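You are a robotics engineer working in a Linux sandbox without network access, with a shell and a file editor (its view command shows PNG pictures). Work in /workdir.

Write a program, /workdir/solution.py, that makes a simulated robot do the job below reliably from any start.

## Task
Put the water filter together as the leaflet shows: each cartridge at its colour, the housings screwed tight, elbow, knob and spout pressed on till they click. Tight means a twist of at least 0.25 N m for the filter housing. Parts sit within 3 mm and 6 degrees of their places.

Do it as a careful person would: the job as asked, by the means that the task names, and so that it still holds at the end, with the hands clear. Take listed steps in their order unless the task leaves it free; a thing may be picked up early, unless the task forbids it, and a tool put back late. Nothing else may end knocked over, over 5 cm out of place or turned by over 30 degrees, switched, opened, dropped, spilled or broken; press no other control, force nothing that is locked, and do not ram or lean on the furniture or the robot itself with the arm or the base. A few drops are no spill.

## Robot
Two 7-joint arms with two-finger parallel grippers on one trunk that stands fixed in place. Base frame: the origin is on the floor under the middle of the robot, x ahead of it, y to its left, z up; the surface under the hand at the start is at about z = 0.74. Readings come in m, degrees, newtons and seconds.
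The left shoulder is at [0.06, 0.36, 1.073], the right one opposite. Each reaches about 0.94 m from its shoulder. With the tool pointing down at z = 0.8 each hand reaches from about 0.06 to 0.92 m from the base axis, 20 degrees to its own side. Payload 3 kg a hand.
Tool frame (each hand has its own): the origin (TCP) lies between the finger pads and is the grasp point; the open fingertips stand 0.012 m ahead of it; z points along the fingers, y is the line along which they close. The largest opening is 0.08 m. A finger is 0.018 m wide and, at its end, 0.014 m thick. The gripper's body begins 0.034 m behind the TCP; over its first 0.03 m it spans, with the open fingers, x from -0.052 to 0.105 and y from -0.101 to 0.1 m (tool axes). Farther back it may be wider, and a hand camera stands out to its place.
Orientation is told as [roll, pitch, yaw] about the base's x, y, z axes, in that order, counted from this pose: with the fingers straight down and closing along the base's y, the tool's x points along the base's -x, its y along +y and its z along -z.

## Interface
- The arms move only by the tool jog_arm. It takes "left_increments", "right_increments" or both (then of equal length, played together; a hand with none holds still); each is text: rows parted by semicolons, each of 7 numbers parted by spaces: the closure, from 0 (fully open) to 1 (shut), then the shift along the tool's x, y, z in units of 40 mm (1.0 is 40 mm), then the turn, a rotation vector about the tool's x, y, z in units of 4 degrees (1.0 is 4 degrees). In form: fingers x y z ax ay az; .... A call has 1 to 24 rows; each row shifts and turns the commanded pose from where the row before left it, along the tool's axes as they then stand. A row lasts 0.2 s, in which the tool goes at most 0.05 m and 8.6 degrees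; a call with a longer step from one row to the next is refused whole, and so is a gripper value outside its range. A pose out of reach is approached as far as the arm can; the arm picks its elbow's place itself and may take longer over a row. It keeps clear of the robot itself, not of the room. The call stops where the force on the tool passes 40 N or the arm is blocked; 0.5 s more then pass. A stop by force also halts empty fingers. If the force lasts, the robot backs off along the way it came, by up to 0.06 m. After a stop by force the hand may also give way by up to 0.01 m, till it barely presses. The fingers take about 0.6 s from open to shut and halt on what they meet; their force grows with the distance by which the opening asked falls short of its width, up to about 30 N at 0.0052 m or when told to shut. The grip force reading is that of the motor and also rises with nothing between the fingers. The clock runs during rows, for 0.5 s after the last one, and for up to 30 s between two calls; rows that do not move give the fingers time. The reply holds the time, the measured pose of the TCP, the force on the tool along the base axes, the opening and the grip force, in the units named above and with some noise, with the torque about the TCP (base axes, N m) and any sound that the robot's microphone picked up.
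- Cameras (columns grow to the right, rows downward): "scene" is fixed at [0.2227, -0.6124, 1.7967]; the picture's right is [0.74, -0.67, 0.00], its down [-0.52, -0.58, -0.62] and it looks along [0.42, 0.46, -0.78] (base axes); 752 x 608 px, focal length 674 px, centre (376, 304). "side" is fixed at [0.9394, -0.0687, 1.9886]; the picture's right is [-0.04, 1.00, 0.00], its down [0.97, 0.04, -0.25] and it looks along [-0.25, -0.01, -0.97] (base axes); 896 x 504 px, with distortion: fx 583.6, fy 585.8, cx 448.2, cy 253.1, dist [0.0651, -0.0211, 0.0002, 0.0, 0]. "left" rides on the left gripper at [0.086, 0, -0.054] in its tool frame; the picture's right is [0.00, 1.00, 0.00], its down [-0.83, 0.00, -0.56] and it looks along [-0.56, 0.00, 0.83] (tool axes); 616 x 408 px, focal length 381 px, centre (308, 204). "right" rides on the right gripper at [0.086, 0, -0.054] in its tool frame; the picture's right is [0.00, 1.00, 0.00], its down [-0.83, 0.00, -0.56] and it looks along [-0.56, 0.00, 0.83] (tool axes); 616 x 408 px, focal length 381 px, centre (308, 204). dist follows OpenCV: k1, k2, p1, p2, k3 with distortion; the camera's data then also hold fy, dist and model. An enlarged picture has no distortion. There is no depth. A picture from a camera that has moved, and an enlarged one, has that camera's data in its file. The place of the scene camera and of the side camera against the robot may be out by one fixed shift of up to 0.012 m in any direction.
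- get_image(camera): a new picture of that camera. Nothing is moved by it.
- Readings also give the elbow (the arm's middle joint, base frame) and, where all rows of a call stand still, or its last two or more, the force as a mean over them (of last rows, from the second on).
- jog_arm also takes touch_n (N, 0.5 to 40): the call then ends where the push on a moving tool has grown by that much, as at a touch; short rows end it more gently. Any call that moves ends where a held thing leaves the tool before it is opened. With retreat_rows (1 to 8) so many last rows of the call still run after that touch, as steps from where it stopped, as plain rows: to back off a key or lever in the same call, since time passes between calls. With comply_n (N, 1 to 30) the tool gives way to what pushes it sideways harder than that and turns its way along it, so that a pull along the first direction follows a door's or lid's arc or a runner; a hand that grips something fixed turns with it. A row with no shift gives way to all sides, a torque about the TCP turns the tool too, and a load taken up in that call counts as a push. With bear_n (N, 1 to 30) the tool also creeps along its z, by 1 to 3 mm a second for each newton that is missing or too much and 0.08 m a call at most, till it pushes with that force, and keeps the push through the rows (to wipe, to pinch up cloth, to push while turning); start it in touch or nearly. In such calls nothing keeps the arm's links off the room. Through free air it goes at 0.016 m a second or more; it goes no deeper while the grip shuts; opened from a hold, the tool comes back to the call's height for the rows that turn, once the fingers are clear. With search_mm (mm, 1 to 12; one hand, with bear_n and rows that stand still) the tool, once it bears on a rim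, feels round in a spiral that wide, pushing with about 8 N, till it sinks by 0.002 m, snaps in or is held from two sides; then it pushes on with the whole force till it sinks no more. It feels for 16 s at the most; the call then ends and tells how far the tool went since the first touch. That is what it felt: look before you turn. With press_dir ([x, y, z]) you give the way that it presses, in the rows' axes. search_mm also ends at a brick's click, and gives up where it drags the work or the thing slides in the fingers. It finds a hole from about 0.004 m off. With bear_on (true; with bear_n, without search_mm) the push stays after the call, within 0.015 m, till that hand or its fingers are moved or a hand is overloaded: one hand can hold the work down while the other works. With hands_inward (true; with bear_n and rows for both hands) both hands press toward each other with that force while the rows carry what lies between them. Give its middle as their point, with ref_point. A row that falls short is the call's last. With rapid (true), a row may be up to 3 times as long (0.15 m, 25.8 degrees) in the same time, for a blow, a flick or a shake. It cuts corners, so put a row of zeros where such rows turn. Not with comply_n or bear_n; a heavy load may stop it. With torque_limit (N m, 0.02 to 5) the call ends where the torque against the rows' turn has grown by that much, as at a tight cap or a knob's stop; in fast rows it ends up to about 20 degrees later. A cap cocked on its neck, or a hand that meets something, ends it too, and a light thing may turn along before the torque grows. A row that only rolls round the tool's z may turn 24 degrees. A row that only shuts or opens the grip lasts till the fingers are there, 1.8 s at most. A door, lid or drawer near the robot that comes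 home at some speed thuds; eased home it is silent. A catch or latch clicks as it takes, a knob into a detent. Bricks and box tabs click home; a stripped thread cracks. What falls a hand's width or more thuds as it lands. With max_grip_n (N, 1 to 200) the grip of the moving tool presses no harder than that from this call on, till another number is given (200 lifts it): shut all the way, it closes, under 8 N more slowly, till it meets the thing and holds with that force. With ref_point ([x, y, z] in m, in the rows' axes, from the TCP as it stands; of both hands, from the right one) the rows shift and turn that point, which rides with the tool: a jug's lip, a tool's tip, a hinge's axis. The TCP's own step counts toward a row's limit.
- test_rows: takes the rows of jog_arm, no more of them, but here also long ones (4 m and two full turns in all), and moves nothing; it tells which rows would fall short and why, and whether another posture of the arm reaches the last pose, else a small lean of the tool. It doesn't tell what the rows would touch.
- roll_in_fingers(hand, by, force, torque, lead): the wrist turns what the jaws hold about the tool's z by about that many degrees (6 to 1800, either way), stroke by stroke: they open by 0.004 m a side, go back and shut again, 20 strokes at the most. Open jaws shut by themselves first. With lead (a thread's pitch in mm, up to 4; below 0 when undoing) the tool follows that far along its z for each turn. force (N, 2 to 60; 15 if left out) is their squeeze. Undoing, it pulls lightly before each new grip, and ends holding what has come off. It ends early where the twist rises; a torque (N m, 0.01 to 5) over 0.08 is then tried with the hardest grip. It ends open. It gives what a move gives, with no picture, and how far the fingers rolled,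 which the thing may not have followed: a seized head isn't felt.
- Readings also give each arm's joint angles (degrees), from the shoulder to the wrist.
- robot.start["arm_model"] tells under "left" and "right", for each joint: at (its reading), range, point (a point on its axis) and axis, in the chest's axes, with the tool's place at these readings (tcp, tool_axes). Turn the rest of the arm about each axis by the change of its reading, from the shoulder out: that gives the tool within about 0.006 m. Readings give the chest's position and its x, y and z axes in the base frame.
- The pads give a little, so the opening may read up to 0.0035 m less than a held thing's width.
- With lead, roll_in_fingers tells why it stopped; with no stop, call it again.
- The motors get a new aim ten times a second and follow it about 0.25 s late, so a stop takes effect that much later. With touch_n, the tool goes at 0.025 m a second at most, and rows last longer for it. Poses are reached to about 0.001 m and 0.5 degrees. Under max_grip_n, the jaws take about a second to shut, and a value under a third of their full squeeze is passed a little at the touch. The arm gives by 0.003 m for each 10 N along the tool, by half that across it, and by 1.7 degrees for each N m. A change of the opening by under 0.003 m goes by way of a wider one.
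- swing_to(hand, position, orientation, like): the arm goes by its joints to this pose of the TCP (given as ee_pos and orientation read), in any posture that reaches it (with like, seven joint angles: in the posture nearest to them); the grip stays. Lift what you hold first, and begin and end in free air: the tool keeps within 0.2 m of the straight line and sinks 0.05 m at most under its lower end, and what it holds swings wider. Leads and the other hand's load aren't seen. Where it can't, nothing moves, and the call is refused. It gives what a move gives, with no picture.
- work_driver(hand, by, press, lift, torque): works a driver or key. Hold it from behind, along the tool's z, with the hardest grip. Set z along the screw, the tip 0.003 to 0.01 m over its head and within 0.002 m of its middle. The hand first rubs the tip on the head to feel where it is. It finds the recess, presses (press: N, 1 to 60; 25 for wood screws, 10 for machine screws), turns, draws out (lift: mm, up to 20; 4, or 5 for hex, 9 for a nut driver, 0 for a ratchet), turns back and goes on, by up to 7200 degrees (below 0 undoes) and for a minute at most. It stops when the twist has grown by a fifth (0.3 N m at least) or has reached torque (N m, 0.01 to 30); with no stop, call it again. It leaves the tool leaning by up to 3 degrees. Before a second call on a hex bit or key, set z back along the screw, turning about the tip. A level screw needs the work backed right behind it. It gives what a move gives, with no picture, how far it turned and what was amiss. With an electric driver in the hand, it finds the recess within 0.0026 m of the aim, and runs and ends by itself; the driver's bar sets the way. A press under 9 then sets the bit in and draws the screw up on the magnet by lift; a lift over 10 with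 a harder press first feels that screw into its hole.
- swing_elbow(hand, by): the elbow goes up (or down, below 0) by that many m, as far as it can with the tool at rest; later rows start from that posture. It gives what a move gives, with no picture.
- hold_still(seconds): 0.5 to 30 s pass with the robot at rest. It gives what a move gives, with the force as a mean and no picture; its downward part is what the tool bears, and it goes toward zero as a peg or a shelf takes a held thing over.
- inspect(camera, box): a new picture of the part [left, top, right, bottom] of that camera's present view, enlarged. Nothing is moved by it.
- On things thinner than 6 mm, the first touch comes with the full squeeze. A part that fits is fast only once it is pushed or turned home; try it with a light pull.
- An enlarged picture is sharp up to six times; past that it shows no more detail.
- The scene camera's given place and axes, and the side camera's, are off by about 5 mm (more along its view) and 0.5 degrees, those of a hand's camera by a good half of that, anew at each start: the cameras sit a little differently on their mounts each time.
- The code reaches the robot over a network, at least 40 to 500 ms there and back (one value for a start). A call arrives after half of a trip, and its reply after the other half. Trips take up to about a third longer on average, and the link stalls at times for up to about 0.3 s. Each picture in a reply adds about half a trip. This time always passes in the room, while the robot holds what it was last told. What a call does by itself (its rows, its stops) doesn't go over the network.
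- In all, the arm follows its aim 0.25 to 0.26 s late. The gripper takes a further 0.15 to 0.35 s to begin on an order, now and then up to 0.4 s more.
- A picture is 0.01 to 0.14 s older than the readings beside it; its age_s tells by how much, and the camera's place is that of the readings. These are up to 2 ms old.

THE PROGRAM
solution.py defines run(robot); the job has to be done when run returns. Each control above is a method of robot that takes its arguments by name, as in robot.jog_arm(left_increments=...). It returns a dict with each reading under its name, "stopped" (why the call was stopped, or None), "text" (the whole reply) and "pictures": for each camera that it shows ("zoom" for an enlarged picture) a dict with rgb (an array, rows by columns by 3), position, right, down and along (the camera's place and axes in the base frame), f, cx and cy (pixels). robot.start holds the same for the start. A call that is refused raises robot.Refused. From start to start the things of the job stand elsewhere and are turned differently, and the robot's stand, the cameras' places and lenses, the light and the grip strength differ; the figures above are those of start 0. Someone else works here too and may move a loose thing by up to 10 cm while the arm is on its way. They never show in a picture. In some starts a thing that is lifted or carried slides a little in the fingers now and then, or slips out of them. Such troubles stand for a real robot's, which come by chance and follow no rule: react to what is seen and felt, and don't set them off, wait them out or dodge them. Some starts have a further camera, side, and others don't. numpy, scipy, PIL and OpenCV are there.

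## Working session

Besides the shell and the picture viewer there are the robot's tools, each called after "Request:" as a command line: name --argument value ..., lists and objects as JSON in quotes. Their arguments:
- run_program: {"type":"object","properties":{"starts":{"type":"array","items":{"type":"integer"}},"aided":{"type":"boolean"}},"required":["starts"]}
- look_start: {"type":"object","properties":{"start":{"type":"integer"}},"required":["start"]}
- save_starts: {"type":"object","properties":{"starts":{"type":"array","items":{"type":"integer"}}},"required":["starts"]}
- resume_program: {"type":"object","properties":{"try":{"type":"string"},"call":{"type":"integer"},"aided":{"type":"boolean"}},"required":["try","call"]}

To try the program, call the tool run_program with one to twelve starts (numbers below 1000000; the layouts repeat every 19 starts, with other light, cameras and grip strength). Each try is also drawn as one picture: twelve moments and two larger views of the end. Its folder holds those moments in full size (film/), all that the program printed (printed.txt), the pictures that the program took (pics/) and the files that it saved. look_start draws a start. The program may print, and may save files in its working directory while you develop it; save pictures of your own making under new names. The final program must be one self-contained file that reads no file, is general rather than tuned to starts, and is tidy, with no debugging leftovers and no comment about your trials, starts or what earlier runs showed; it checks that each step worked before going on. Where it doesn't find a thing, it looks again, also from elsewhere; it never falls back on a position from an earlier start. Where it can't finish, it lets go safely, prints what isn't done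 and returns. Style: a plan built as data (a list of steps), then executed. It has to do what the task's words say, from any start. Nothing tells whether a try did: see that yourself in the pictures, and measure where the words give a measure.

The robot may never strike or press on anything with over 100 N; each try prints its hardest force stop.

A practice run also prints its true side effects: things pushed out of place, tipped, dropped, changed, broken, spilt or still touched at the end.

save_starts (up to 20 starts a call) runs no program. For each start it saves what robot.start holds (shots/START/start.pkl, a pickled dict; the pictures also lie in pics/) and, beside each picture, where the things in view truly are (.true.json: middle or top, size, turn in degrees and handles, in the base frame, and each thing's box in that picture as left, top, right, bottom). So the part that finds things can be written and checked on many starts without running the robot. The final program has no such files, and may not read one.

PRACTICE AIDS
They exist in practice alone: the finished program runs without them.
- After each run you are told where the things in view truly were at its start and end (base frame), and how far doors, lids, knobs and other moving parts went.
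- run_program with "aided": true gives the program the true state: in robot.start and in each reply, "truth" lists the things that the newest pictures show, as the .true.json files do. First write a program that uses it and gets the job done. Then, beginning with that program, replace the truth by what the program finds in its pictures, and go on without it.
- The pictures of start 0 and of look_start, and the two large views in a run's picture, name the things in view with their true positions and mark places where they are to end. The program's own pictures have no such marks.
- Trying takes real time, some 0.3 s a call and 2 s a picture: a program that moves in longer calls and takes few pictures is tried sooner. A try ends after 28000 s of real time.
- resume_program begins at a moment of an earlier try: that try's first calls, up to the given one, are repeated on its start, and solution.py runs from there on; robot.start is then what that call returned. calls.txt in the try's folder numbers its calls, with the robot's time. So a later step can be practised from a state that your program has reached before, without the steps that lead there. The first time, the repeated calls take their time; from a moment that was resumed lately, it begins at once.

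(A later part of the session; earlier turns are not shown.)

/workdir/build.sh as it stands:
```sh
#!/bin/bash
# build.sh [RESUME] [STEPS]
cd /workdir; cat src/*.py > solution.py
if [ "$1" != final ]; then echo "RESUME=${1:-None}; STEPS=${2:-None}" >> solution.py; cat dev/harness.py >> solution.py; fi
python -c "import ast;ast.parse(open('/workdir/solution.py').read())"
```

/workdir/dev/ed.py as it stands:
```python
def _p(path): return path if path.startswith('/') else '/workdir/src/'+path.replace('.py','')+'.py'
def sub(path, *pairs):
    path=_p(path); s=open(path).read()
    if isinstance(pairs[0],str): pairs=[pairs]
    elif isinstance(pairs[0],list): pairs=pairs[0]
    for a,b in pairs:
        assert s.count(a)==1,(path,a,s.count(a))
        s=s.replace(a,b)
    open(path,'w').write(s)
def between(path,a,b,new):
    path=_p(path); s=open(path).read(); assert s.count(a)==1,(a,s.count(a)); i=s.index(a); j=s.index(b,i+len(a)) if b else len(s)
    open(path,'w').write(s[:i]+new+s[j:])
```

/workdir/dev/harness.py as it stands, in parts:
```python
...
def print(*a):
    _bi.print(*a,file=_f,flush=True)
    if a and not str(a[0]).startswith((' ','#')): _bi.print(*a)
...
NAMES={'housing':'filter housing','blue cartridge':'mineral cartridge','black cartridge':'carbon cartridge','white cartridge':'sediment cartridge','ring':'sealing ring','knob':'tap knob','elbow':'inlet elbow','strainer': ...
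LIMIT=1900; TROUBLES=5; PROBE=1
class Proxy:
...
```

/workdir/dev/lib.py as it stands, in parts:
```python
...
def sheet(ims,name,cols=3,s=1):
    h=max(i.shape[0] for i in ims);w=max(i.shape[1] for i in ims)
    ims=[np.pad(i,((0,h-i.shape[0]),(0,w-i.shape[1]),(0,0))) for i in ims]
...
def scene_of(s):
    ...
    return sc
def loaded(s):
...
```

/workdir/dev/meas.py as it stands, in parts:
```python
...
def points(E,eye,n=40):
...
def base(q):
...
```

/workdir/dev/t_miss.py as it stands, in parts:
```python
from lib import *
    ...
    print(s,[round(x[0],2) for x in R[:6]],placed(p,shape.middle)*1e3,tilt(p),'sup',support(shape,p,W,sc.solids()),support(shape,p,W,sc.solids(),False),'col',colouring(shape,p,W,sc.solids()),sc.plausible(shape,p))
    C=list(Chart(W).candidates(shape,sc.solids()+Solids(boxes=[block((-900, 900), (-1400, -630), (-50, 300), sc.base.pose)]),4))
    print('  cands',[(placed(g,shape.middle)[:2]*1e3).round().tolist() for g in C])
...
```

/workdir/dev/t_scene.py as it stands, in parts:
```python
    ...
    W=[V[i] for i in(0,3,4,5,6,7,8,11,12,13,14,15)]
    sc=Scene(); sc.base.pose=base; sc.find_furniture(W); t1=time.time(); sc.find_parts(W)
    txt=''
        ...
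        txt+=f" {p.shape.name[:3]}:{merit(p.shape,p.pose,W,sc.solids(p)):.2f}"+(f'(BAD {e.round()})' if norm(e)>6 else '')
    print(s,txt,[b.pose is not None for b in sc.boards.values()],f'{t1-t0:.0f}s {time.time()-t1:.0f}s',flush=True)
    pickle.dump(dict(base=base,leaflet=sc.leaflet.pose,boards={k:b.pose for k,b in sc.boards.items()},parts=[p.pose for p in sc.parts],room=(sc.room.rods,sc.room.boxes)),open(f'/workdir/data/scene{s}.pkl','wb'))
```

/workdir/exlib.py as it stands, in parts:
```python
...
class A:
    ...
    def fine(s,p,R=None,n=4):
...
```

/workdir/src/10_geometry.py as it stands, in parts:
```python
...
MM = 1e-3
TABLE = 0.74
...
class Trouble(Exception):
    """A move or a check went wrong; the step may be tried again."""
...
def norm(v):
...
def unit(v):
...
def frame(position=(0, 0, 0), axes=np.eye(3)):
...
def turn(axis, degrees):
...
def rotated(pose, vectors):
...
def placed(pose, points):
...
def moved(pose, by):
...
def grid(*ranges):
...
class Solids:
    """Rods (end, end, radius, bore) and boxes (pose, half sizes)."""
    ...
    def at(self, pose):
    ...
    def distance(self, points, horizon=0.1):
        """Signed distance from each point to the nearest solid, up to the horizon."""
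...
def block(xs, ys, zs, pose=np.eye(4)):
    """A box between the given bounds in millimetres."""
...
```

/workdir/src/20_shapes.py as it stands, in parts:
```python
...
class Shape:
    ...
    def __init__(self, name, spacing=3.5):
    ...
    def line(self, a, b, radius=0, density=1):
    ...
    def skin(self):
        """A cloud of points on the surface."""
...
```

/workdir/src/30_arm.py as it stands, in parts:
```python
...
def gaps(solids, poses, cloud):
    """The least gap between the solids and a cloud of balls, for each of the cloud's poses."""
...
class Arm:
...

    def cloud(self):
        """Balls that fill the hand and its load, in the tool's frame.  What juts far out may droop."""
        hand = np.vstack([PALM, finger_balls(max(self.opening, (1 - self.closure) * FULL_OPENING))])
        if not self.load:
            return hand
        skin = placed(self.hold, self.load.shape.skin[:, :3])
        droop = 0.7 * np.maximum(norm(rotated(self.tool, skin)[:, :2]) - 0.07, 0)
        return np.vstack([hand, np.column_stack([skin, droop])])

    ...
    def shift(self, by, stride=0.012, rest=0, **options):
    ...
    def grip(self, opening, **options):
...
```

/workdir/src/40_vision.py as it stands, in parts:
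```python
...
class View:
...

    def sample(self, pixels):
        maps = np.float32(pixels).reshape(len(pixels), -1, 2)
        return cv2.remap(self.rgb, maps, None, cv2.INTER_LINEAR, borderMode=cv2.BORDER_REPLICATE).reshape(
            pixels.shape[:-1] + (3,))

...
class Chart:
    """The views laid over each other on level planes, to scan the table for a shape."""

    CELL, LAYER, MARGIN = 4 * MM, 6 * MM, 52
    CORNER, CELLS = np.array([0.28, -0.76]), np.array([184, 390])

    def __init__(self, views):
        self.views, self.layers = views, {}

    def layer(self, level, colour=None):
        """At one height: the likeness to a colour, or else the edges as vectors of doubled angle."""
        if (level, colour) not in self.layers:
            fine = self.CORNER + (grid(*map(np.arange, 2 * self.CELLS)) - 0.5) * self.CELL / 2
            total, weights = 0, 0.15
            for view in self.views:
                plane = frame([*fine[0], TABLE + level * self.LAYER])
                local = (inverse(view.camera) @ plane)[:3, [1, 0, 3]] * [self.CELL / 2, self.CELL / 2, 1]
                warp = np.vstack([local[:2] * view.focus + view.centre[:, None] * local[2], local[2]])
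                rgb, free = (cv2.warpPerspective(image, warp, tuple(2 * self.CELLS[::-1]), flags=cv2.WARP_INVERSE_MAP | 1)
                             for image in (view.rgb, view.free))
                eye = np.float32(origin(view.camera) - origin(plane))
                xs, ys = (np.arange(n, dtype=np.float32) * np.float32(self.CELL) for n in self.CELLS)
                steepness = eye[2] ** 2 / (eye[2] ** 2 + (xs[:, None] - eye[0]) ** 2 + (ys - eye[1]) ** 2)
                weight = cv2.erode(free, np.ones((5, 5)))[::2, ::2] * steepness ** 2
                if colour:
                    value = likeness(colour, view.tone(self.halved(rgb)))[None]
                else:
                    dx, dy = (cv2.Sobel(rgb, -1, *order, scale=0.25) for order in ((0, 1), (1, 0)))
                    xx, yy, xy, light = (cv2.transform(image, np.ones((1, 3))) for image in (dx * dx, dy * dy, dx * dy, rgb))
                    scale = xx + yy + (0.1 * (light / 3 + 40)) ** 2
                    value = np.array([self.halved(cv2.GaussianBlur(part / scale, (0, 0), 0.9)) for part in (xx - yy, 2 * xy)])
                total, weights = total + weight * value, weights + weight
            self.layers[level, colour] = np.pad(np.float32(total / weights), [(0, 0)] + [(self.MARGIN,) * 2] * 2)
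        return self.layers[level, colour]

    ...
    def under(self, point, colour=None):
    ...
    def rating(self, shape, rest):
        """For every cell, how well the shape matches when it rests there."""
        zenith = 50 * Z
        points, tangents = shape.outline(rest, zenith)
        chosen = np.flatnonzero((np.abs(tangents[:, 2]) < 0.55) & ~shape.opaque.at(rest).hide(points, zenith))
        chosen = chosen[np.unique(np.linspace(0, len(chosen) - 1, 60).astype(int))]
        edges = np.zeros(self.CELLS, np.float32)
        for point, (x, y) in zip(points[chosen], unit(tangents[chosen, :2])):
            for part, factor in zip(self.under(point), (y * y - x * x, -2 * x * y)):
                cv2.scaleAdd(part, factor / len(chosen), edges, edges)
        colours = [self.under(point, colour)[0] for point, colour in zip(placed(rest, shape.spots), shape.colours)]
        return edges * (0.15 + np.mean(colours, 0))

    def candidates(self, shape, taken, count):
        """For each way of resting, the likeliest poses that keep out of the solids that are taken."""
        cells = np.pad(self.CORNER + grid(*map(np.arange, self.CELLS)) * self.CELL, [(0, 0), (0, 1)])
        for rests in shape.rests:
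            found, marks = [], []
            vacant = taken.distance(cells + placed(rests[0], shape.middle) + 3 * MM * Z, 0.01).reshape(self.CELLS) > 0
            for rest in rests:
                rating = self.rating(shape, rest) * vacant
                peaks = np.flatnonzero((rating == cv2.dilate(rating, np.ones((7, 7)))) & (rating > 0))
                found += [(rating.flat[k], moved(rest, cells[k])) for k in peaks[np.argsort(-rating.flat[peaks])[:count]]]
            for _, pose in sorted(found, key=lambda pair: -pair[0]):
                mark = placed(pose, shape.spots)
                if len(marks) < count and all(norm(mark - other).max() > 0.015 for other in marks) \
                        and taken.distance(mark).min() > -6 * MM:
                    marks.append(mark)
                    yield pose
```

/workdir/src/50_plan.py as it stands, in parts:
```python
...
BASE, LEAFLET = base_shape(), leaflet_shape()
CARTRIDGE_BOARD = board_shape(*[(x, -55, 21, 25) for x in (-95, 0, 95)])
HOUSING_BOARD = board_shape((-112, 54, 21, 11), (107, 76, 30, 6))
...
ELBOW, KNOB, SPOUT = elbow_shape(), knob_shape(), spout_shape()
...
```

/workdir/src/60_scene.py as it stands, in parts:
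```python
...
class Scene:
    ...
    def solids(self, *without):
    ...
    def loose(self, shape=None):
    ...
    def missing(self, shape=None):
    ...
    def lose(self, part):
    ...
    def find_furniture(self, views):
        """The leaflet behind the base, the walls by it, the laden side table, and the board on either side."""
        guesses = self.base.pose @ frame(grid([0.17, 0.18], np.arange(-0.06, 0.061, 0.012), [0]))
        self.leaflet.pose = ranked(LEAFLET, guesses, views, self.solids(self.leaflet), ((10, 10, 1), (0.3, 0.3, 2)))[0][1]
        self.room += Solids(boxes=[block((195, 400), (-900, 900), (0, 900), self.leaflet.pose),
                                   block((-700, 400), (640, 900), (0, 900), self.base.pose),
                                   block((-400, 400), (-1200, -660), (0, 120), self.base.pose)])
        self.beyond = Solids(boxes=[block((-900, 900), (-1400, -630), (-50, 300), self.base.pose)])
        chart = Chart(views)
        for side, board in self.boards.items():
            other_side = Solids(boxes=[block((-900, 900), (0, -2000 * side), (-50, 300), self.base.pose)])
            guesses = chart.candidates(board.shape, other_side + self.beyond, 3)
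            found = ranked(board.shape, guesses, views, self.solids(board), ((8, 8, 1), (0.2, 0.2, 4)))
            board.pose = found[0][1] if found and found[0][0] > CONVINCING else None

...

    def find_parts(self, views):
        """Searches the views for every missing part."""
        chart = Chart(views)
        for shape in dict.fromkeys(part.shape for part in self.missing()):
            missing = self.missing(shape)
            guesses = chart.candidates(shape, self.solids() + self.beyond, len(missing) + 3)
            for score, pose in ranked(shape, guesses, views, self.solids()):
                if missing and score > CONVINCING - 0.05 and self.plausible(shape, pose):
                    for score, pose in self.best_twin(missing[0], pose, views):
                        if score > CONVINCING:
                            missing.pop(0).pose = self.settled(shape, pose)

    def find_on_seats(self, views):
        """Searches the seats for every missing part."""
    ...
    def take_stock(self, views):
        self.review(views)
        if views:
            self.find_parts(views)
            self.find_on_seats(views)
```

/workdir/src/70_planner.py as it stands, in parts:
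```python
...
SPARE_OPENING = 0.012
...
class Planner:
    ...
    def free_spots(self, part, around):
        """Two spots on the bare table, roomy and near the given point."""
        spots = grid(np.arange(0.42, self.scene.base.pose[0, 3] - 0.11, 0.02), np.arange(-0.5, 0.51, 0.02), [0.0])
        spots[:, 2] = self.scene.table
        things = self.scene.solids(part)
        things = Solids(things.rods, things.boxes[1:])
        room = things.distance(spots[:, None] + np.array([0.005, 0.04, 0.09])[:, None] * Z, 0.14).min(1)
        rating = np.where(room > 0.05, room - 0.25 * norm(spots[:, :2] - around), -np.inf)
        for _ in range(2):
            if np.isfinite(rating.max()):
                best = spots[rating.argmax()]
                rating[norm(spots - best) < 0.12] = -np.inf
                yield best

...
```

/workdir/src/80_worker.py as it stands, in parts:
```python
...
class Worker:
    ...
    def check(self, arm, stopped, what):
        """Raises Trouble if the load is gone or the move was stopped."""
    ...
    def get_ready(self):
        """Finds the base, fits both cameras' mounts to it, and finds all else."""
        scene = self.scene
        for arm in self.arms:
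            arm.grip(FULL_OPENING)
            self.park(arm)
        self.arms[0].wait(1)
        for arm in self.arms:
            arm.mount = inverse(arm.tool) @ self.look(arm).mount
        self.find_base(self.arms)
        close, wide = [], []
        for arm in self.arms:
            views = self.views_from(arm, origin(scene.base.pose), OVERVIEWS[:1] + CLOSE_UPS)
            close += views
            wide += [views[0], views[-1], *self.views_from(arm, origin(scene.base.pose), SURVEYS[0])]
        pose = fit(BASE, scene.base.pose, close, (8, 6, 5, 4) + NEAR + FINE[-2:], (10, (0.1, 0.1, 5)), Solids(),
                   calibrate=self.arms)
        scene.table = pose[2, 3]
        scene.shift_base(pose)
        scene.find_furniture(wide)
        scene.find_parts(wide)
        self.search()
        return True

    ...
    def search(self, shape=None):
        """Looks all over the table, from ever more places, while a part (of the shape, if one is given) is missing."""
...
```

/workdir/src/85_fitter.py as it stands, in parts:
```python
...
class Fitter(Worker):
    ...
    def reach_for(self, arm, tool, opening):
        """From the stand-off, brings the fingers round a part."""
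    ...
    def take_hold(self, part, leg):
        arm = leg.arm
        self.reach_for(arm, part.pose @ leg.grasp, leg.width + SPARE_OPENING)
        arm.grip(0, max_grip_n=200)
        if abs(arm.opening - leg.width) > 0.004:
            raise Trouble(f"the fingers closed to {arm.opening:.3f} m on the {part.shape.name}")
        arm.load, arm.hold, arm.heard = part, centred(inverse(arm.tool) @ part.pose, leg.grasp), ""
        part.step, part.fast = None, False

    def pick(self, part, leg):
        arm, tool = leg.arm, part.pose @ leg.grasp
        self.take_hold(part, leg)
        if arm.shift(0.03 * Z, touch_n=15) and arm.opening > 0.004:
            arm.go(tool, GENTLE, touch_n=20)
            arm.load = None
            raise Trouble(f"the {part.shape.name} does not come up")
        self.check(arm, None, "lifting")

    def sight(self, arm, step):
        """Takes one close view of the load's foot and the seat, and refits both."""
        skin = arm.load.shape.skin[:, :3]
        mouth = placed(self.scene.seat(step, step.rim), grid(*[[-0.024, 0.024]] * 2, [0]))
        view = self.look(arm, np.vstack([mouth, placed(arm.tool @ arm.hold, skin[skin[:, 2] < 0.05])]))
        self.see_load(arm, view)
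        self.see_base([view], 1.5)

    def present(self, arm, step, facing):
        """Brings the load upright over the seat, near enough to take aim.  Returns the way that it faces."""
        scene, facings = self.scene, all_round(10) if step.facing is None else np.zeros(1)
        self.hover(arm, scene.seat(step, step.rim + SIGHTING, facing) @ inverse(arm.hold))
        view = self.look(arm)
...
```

View /workdir/view/miss.png

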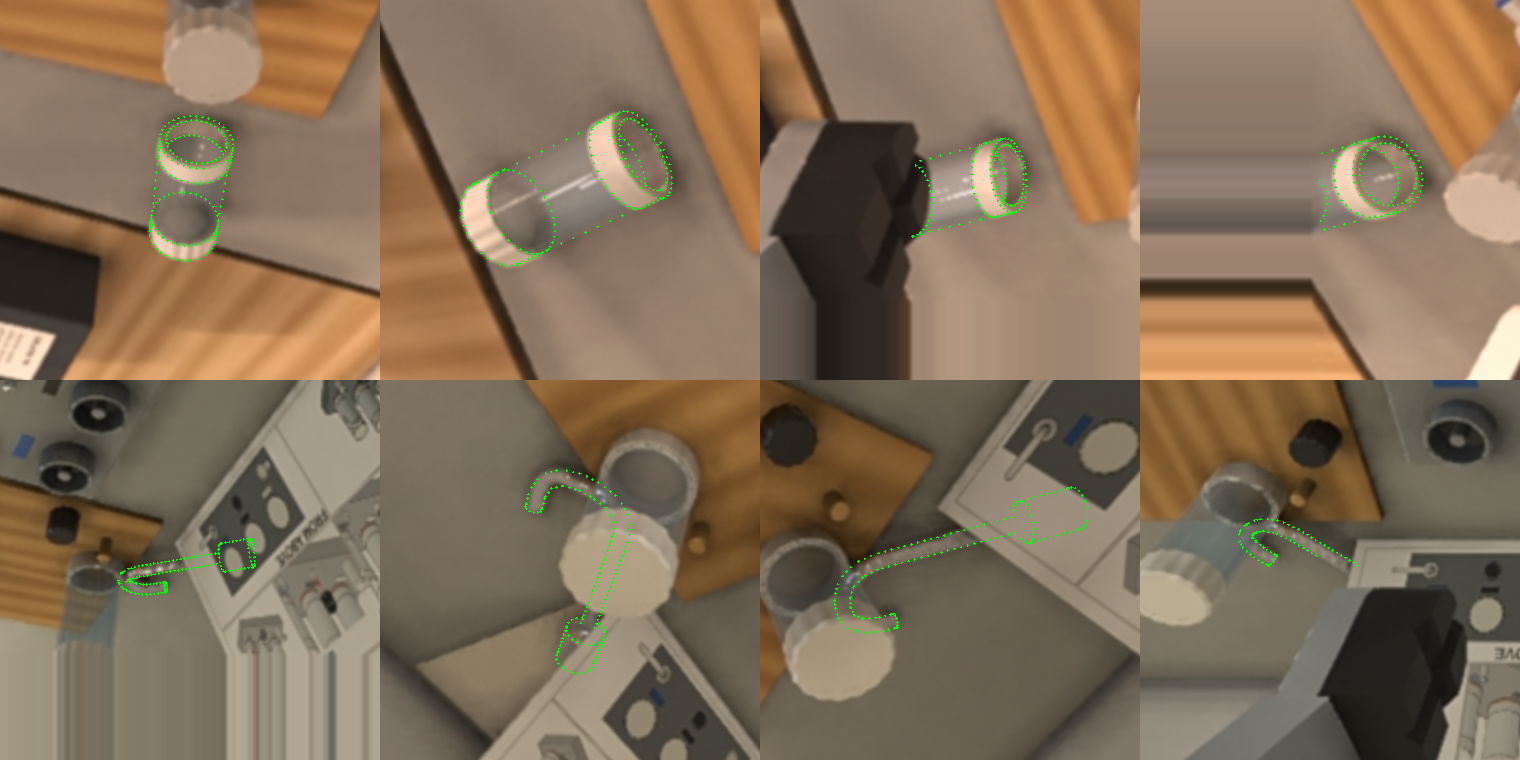

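```bash
cd /workdir/dev; export OMP_NUM_THREADS=1; python - <<'EOF'
from ed import *
sub('40_vision','''    """The views laid over each other on level planes, to scan the table for a shape."""''','''    """The views laid over each other on level planes, to scan the table for a shape.  What is covered stays blank."""''')
sub('40_vision','''    def __init__(self, views):
        self.views, self.layers = views, {}
''','''    def __init__(self, views, covered=Solids()):
        self.views, self.covered, self.layers = views, covered, {}
        self.cells = np.pad(self.CORNER + grid(*map(np.arange, self.CELLS)) * self.CELL, [(0, 0), (0, 1)])
''')
sub('40_vision','''            fine = self.CORNER + (grid(*map(np.arange, 2 * self.CELLS)) - 0.5) * self.CELL / 2
            total, weights = 0, 0.15
            for view in self.views:
                plane = frame([*fine[0], TABLE + level * self.LAYER])
''','''            plane = frame([*(self.CORNER - self.CELL / 4), TABLE + level * self.LAYER])
            total, weights = 0, 0.15
            for view in self.views:
''')
sub('40_vision','''            self.layers[level, colour] = np.pad(''','''            total = total * (self.covered.distance(self.cells + plane[2, 3] * Z).reshape(self.CELLS) > 0)
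            self.layers[level, colour] = np.pad(''')
sub('40_vision','''        cells = np.pad(self.CORNER + grid(*map(np.arange, self.CELLS)) * self.CELL, [(0, 0), (0, 1)])
        for rests in shape.rests:''','''        cells = self.cells
        for rests in shape.rests:''')
sub('60_scene','''        chart = Chart(views)
        for shape in dict''','''        chart = Chart(views, BEHIND_LEAFLET.at(self.leaflet.pose))
        for shape in dict''')
sub('60_scene','len(missing) + 3)','len(missing) + 6)')
sub('50_plan','''CARTRIDGE_BOARD =''','''BEHIND_LEAFLET = Solids(boxes=[block((-10, 300), (-215, 215), (-300, 4), turn(Y, -60.3))])
CARTRIDGE_BOARD =''')
sub('/workdir/dev/t_miss.py','Chart(W).candidates','Chart(W,BEHIND_LEAFLET.at(sc.leaflet.pose)).candidates')
sub('/workdir/dev/t_miss.py',']),4))',']),7))')
EOF
python t_miss.py
```

```text
13 [np.float64(0.36), np.float64(0.36), np.float64(0.36), np.float64(0.36), np.float64(0.36), np.float64(0.27)] [ 745.2 -415.9  768.2] 90.55056720961488 sup 0.47054100443003594 0.4854492342733638 col 0.5787978085604581 True
  cands [[744.0, 360.0], [764.0, -172.0], [572.0, 184.0], [444.0, -296.0], [548.0, 124.0], [548.0, 132.0], [548.0, 44.0], [744.0, -416.0], [564.0, 132.0], [548.0, 36.0]]
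  ranked [(np.float64(0.36), [745.0, -416.0]), (np.float64(0.14), [561.0, 130.0]), (np.float64(0.12), [551.0, 126.0]), (np.float64(0.11), [549.0, 129.0]), (np.float64(0.1), [553.0, 35.0])]
15 [np.float64(0.36), np.float64(0.36), np.float64(0.36), np.float64(0.34), np.float64(0.24), np.float64(0.24)] [ 870.9 -210.1  753.9] 88.90695235519402 sup 0.36739425626710415 0.4979826086529073 col 0.9767441860465116 True
  cands [[588.0, 4.0], [588.0, -4.0], [380.0, 344.0], [532.0, 20.0], [588.0, 60.0], [532.0, 32.0], [588.0, 52.0], [808.0, -76.0], [580.0, 228.0], [532.0, -216.0], [580.0, -380.0], [760.0, 180.0], [752.0, 436.0], [808.0, 60.0], [808.0, 136.0], [580.0, -168.0], [808.0, 44.0], [808.0, -40.0], [808.0, 20.0], [760.0, -120.0], [808.0, -16.0]]
  ranked [(np.float64(0.22), [810.0, 17.0]), (np.float64(0.15), [383.0, 339.0]), (np.float64(0.15), [587.0, -174.0]), (np.float64(0.15), [585.0, -379.0]), (np.float64(0.14), [593.0, 4.0])]
```

```bash
cd /workdir/dev; export OMP_NUM_THREADS=1; python - <<'EOF'
from ed import *
sub('40_vision','''        """For every cell, how well the shape matches when it rests there."""''','''        """For every cell, how well the shape matches when it rests there.  Edges of all directions count alike."""''')
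sub('40_vision','''        for point, (x, y) in zip(points[chosen], unit(tangents[chosen, :2])):
            for part, factor in zip(self.under(point), (y * y - x * x, -2 * x * y)):
                cv2.scaleAdd(part, factor / len(chosen), edges, edges)
''','''        ways = unit(tangents[chosen, :2])
        weights = 1 / ((ways @ ways.T) ** 12).sum(1)
        for point, (x, y), weight in zip(points[chosen], ways, weights / weights.sum()):
            for part, factor in zip(self.under(point), (y * y - x * x, -2 * x * y)):
                cv2.scaleAdd(part, factor * weight, edges, edges)
''')
EOF
python t_miss.py
```

```text
13 [np.float64(0.36), np.float64(0.36), np.float64(0.36), np.float64(0.36), np.float64(0.36), np.float64(0.27)] [ 745.2 -415.9  768.2] 90.55056720961488 sup 0.47054100443003594 0.4854492342733638 col 0.5787978085604581 True
  cands [[744.0, 360.0], [764.0, -172.0], [572.0, 184.0], [444.0, -296.0], [748.0, -420.0], [744.0, -416.0], [848.0, 160.0], [852.0, 292.0], [740.0, -420.0], [852.0, 264.0]]
  ranked [(np.float64(0.36), [745.0, -416.0]), (np.float64(0.36), [745.0, -416.0]), (np.float64(0.27), [744.0, -412.0]), (np.float64(0.16), [858.0, 288.0]), (np.float64(0.11), [860.0, 159.0])]
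15 [np.float64(0.36), np.float64(0.36), np.float64(0.36), np.float64(0.34), np.float64(0.24), np.float64(0.24)] [ 870.9 -210.1  753.9] 88.90695235519402 sup 0.36739425626710415 0.4979826086529073 col 0.9767441860465116 True
  cands [[556.0, 276.0], [752.0, 260.0], [792.0, -244.0], [556.0, 284.0], [624.0, -284.0], [784.0, -240.0], [768.0, 260.0], [592.0, -480.0], [832.0, -256.0], [820.0, -224.0], [828.0, -268.0], [584.0, -476.0], [820.0, -280.0], [824.0, -276.0], [816.0, -216.0], [828.0, -236.0], [448.0, 404.0], [832.0, -252.0], [832.0, -244.0], [824.0, -276.0], [456.0, 236.0]]
  ranked [(np.float64(0.22), [815.0, -216.0]), (np.float64(0.16), [592.0, -481.0]), (np.float64(0.14), [786.0, -247.0]), (np.float64(0.14), [834.0, -231.0]), (np.float64(0.13), [595.0, -481.0])]
```

```bash
cd /workdir/dev; export OMP_NUM_THREADS=1; python - <<'EOF'
from ed import *
sub('40_vision','''    """The views laid over each other on level planes, to scan the table for a shape.  What is covered stays blank."""''','''    """The views laid over each other on level planes, to scan the table for a shape.

    The space that is covered stays blank, and so do the known things (clouds of points).
    """''')
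sub('40_vision','''    def __init__(self, views, covered=Solids()):
        self.views, self.covered, self.layers = views, covered, {}
''','''    def __init__(self, views, covered=Solids(), known=()):
        self.views, self.covered, self.layers = [(view, view.without(known)) for view in views], covered, {}
''')
sub('40_vision','''            for view in self.views:
                local =''','''            for view, mask in self.views:
                local =''')
sub('40_vision','for image in (view.rgb, view.free))','for image in (view.rgb, mask))')
sub('40_vision','''    def sample(self, pixels):''','''    def without(self, clouds):
        """The mask of the pixels that show neither the fingers nor the clouds of points."""
        mask = self.free.copy()
        for pixels, local in map(self.project, clouds):
            if (local[:, 2] > 0.03).all():
                cv2.fillConvexPoly(mask, cv2.convexHull(np.int32(np.round(pixels))), 0)
        return mask

    def sample(self, pixels):''')
sub('60_scene','''        chart = Chart(views, BEHIND_LEAFLET.at(self.leaflet.pose))
''','''        known = [placed(part.pose, part.shape.skin[:, :3]) for part in self.parts if part.pose is not None]
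        chart = Chart(views, BEHIND_LEAFLET.at(self.leaflet.pose), known)
''')
sub('80_worker','''        scene.find_parts(wide)
        self.search()''','''        for _ in range(2):
            scene.find_parts(wide)
        self.search()''')
sub('/workdir/dev/t_miss.py','Chart(W,BEHIND_LEAFLET.at(sc.leaflet.pose)).candidates','Chart(W,BEHIND_LEAFLET.at(sc.leaflet.pose),[placed(q.pose,q.shape.skin[:,:3]) for q in sc.loose()]).candidates')
sub('/workdir/dev/t_scene.py','sc.find_parts(W)','sc.find_parts(W); m1=len(sc.missing()); sc.find_parts(W)')
sub('/workdir/dev/t_scene.py','print(s,txt,','print(s,m1,txt,')
EOF
python t_miss.py
```

```text
13 [np.float64(0.36), np.float64(0.36), np.float64(0.36), np.float64(0.36), np.float64(0.36), np.float64(0.27)] [ 745.2 -415.9  768.2] 90.55056720961488 sup 0.47054100443003594 0.4854492342733638 col 0.5787978085604581 True
  cands [[572.0, 184.0], [736.0, -380.0], [748.0, -420.0], [744.0, -416.0], [848.0, 160.0], [852.0, 292.0], [740.0, -420.0], [852.0, 264.0], [852.0, 248.0]]
  ranked [(np.float64(0.36), [745.0, -416.0]), (np.float64(0.36), [745.0, -416.0]), (np.float64(0.27), [744.0, -412.0]), (np.float64(0.16), [858.0, 288.0]), (np.float64(0.11), [860.0, 159.0])]
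15 [np.float64(0.36), np.float64(0.36), np.float64(0.36), np.float64(0.34), np.float64(0.24), np.float64(0.24)] [ 870.9 -210.1  753.9] 88.90695235519402 sup 0.36739425626710415 0.4979826086529073 col 0.9767441860465116 True
  cands [[756.0, -112.0], [752.0, 172.0], [540.0, -240.0], [536.0, -208.0], [784.0, -172.0], [896.0, 284.0], [896.0, -228.0], [540.0, -216.0], [560.0, -212.0], [668.0, 244.0], [576.0, 248.0], [532.0, -216.0], [540.0, 396.0], [776.0, -88.0], [456.0, 232.0], [776.0, 144.0], [464.0, 228.0], [784.0, 140.0], [448.0, 408.0], [896.0, -240.0], [584.0, -180.0]]
  ranked [(np.float64(0.18), [891.0, -233.0]), (np.float64(0.15), [791.0, -176.0]), (np.float64(0.12), [537.0, -209.0]), (np.float64(0.12), [546.0, -220.0]), (np.float64(0.12), [536.0, -221.0])]
```

```bash
cd /workdir/dev; export OMP_NUM_THREADS=1; cat > t_miss2.py <<'EOF'
from lib import *
s,shape,c=15,SPOUT,[0.871,-0.210,0.751]
d,arms,V=loaded(s); sc=scene_of(s); W=[V[i] for i in(0,3,4,5,6,7,8,11,12,13,14,15)]
ch=Chart(W,BEHIND_LEAFLET.at(sc.leaflet.pose),[placed(q.pose,q.shape.skin[:,:3]) for q in sc.loose()])
i,j=np.int32(np.round((np.array(c[:2])-ch.CORNER)/ch.CELL))
for rests in shape.rests[1:]:
    R=np.array([ch.rating(shape,r) for r in rests]); k=R[:,i-2:i+3,j-2:j+3].max((1,2)); print(k.argmax(),k.max(),R.max(),np.sort(R.max(0)[R.max(0)==cv2.dilate(R.max(0),np.ones((7,7)))])[::-1][:20]*100)
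    r=moved(rests[k.argmax()],[c[0],c[1],0]); print(sc.solids().distance(placed(r,shape.spots))*1e3, sc.solids().distance(placed(r,shape.middle)[None]+.003*Z)*1e3)
ims=[]
for lv in 1,2,3:
    L=ch.layer(lv)[:,52:-52,52:-52][:,60:,60:260]; hsv=np.dstack([(np.degrees(np.arctan2(L[1],L[0]))%360)/2,np.full(L[0].shape,255),np.clip(np.hypot(*L)*400,0,255)]).astype('u1'); ims.append(cv2.resize(cv2.cvtColor(hsv,cv2.COLOR_HSV2RGB)[::-1,::-1],None,fx=3,fy=3))
sheet(ims,'miss.png',cols=3)
EOF
python t_miss2.py
```

```text
39 0.10763786 0.25240368 [25.2 25.2 25.2 24.9 24.9 23.6 23.1 22.8 22.6 22.4 22.3 22.2 21.2 20.9 20.8 20.8 20.7 20.7 20.6 20.6]
[16.6 15.6 13.1 11.   8.5  7.1  4.6  0.4  6.3] [15.]
36 0.1187444 0.26261225 [26.3 25.4 24.1 23.8 22.7 22.4 22.3 22.3 22.1 21.9 21.8 21.4 21.3 21.1 21.1 20.7 20.7 20.6 20.6 20.2]
[16.6 15.6 13.1 11.   1.6 -0.2  2.4  7.7  9.3] [15.]
```

View /workdir/view/miss.png

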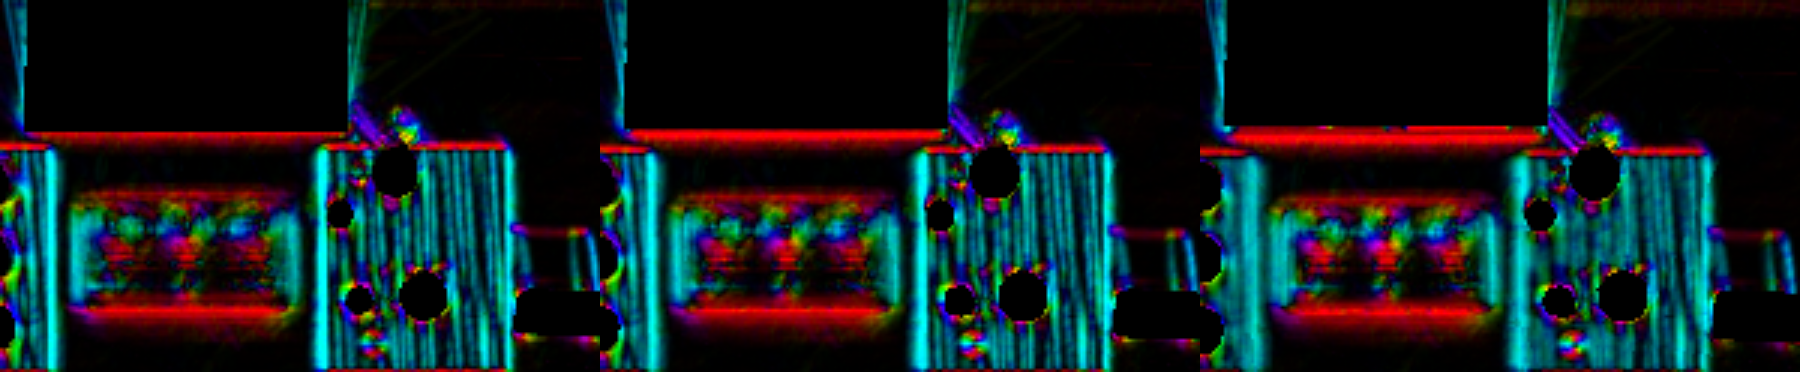

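```bash
cd /workdir/dev; export OMP_NUM_THREADS=1; cat > t_miss2.py <<'EOF'
from lib import *
s,shape,c=15,SPOUT,[0.871,-0.210,0.751]
d,arms,V=loaded(s); sc=scene_of(s); W=[V[i] for i in(0,3,4,5,6,7,8,11,12,13,14,15)]
RIM=Solids(boxes=[block((x-6,x+6),(-128,128),(-9,40)) for x in(-150,150)]+[block((-156,156),(y-6,y+6),(-9,40)) for y in(-122.5,122.5)])
cov=BEHIND_LEAFLET.at(sc.leaflet.pose)
cov2=cov+Solids(boxes=[block((-14,10),(-215,215),(-9,40))]).at(sc.leaflet.pose)+sum((RIM.at(b.pose) for b in sc.boards.values()),Solids())+Solids(boxes=[block((-75,75),(-142,142),(-9,33))]).at(sc.base.pose)
for name,cv,hp in ('plain',cov,0),('hp',cov,4),('rim',cov2,0),('both',cov2,4),('both3',cov2,2.5):
    ch=Chart(W,cv,[placed(q.pose,q.shape.skin[:,:3]) for q in sc.loose()])
    if hp:
        for lv in range(6):
            L=ch.layer(lv); ch.layers[lv,None]=np.array([(a-cv2.GaussianBlur(a,(0,0),hp))*(a!=0) for a in L])
    i,j=np.int32(np.round((np.array(c[:2])-ch.CORNER)/ch.CELL))
    for rests in shape.rests[1:2]:
        R=np.array([ch.rating(shape,r) for r in rests]); k=R[:,i-2:i+3,j-2:j+3].max((1,2)); pk=np.sort(R.max(0)[R.max(0)==cv2.dilate(R.max(0),np.ones((7,7)))])[::-1]
        print(name,k.argmax(),k.max(),(pk>k.max()).sum(),pk[:6]*100)
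EOF
python t_miss2.py
```

```text
plain 39 0.10763786 177 [25.2 25.2 25.2 24.9 24.9 23.6]
hp 39 0.09192834 186 [19.4 18.2 17.9 17.1 16.7 16.7]
rim 43 0.09697024 127 [24.5 21.3 21.1 20.3 20.2 19.4]
both 43 0.089369975 75 [19.8 16.7 16.7 16.7 16.4 15.2]
both3 43 0.06697042 107 [15.2 13.6 12.9 12.6 12.5 11.8]
```

```bash
cd /workdir/dev; export OMP_NUM_THREADS=1; python - <<'EOF'
from ed import *
sub('60_scene','''    def find_parts(self, views):
        """Searches the views for every missing part."""''','''    def find_parts(self, views, spare=6):
        """Searches the views for every missing part, trying so many spare candidates."""''')
sub('60_scene','len(missing) + 6)','len(missing) + spare)')
sub('60_scene','''            self.find_parts(views)
            self.find_on_seats(views)''','''            self.find_parts(views)
            self.find_on_seats(views)
            self.find_parts(views, spare=45)''')
sub('60_scene','''        known = [placed''','''        if not self.missing():
            return
        known = [placed''')
sub('30_arm','''    def cloud(self):''','''    def cloud(self, droop=0.7):''')
sub('30_arm','''        droop = 0.7 * np.maximum(norm(rotated(self.tool, skin)[:, :2]) - 0.07, 0)
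        return np.vstack([hand, np.column_stack([skin, droop])])''','''        jut = np.maximum(norm(rotated(self.tool, skin)[:, :2]) - 0.07, 0)
        return np.vstack([hand, np.column_stack([skin, droop * jut])])''')
sub('85_fitter','''        self.check(arm, None, "lifting")
''','''        self.check(arm, None, "lifting")
        self.draw_out(arm)

    def draw_out(self, arm):
        """Slides the load sideways, if need be, to where nothing hangs over it."""
        cloud, obstacles = arm.cloud(droop=0), self.scene.solids(arm.load)
        wanted = min(gaps(obstacles, arm.tool, cloud) - MM, 6 * MM)
        for distance, bearing in grid([0, 0.03, 0.06, 0.09], [180, 150, 210, 120, 240, 90, 270]):
            slide = rotated(turn(Z, bearing), distance * X)
            way = arm.line([moved(arm.tool, slide), moved(arm.tool, slide + 0.15 * Z)], stride=0.01)
            if gaps(obstacles, np.array(way), cloud).min() > wanted:
                return self.check(arm, distance and arm.shift(slide, touch_n=10), "drawing it out")
        return None
''')
sub('85_fitter','''        arm = leg.arm
        self.reach_for(arm, part.pose @ leg.grasp, leg.width + SPARE_OPENING)
        arm.grip(0, max_grip_n=200)
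        if abs(arm.opening - leg.width) > 0.004:
            raise Trouble(f"the fingers closed to {arm.opening:.3f} m on the {part.shape.name}")
''','''        """Closes the fingers on the part.  If they meet it too soon or otherwise than planned, it has to be found anew."""
        arm = leg.arm
        try:
            self.reach_for(arm, part.pose @ leg.grasp, leg.width + SPARE_OPENING)
            arm.grip(0, max_grip_n=200)
            if abs(arm.opening - leg.width) > 0.004:
                raise Trouble(f"the fingers closed to {arm.opening:.3f} m on the {part.shape.name}")
        except Trouble:
            self.scene.lose(part)
            raise
''')
sub('/workdir/dev/harness.py','LIMIT=1900; TROUBLES=5; PROBE=1','LIMIT=3300; TROUBLES=9; PROBE=0')
EOF
(python t_scene.py 0 1 2 3 4 5 6 7 8 9 > /tmp/a.txt & python t_scene.py 10 11 12 13 14 15 16 17 18 > /tmp/b.txt; wait; cat /tmp/a.txt /tmp/b.txt | sed 's/\[True, True\]//; s/ 0\./ ./g; s/:0\./:./g')
```

```text
0 0  hou:.56 hou:.53 hou:.53 whi:.64 bla:.79 blu:.75 rin:.69 rin:.63 rin:.43 kno:.73 elb:.68 str:.65 spo:.53 lea:.93  3s 40s
1 0  hou:.41 hou:.35 hou:.38 whi:.62 bla:.69 blu:.66 rin:.60 rin:.64 rin:.60 kno:.59 elb:.48 str:.52 spo:.41 lea:.80  4s 41s
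2 0  hou:.51 hou:.42 hou:.39 whi:.56 bla:.71 blu:.68 rin:.65 rin:.54 rin:.50 kno:.59 elb:.57 str:.51 spo:.44 lea:.85  4s 48s
3 0  hou:.47 hou:.49 hou:.38 whi:.52 bla:.62 blu:.56 rin:.54 rin:.50 rin:.47 kno:.56 elb:.51 str:.46 spo:.51 lea:.77  4s 47s
4 0  hou:.42 hou:.38 hou:.35 whi:.48 bla:.71 blu:.65 rin:.65 rin:.59 rin:.58 kno:.60 elb:.55 str:.52 spo:.44 lea:.83  4s 44s
5 0  hou:.53 hou:.47 hou:.44 whi:.50 bla:.73 blu:.69 rin:.68 rin:.61 rin:.58 kno:.65 elb:.57 str:.56 spo:.52 lea:.87  3s 36s
6 0  hou:.58 hou:.45 hou:.39 whi:.54 bla:.54 blu:.57 rin:.55 rin:.48 rin:.47 kno:.57 elb:.51 str:.64 spo:.48 lea:.76  4s 48s
7 0  hou:.56 hou:.54 hou:.42 whi:.60 bla:.55 blu:.68 rin:.64 rin:.43 rin:.40 kno:.62 elb:.70 str:.61 spo:.56 lea:.89  4s 44s
8 0  hou:.47 hou:.43 hou:.49 whi:.58 bla:.66 blu:.67 rin:.64 rin:.54 rin:.52 kno:.61 elb:.44 str:.53 spo:.38 lea:.82  4s 51s
9 0  hou:.54 hou:.50 hou:.45 whi:.61 bla:.70 blu:.69 rin:.65 rin:.61 rin:.52 kno:.59 elb:.62 str:.63 spo:.43 lea:.87  4s 39s
10 0  hou:.53 hou:.37 hou:.35 whi:.50 bla:.58 blu:.63 rin:.57 rin:.52 rin:.52 kno:.57 elb:.54 str:.39 spo:.39 lea:.78  4s 43s
11 0  hou:.54 hou:.54 hou:.44 whi:.60 bla:.62 blu:.75 rin:.64 rin:.58 rin:.55 kno:.60 elb:.65 str:.55 spo:.52 lea:.89  3s 46s
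12 0  hou:.61 hou:.49 hou:.46 whi:.57 bla:.78 blu:.72 rin:.69 rin:.62 rin:.59 kno:.60 elb:.57 str:.51 spo:.58 lea:.89  4s 47s
13 0  hou:.47 hou:.43 hou:.36 whi:.42 bla:.57 blu:.57 rin:.56 rin:.51 rin:.48 kno:.56 elb:.54 str:.47 spo:.47 lea:.71  4s 48s
14 0  hou:.54 hou:.57 hou:.40 whi:.58 bla:.66 blu:.74 rin:.68 rin:.61 rin:.63 kno:.66 elb:.52 str:.61 spo:.53 lea:.90  4s 45s
15 1  hou:.55 hou:.54 hou:.51 whi:.64 bla:.58 blu:.69 rin:.65 rin:.60 rin:.60 kno:.66 elb:.62 str:.50 spout:MISSING lea:.84  3s 45s
16 0  hou:.39 hou:.40 hou:.40 whi:.50 bla:.62 blu:.63 rin:.62 rin:.59 rin:.55 kno:.55 elb:.49 str:.39 spo:.38 lea:.78  4s 47s
17 0  hou:.55 hou:.54 hou:.43 whi:.63 bla:.72 blu:.70 rin:.67 rin:.63 rin:.57 kno:.62 elb:.69 str:.56 spo:.54 lea:.91  3s 40s
18 0  hou:.53 hou:.53 hou:.46 whi:.57 bla:.65 blu:.72 rin:.70 rin:.59 rin:.58 kno:.58 elb:.62 str:.54 spo:.53 lea:.89  4s 50s
```

```bash
cd /workdir; ./build.sh None None
```

```text
(no output)
```

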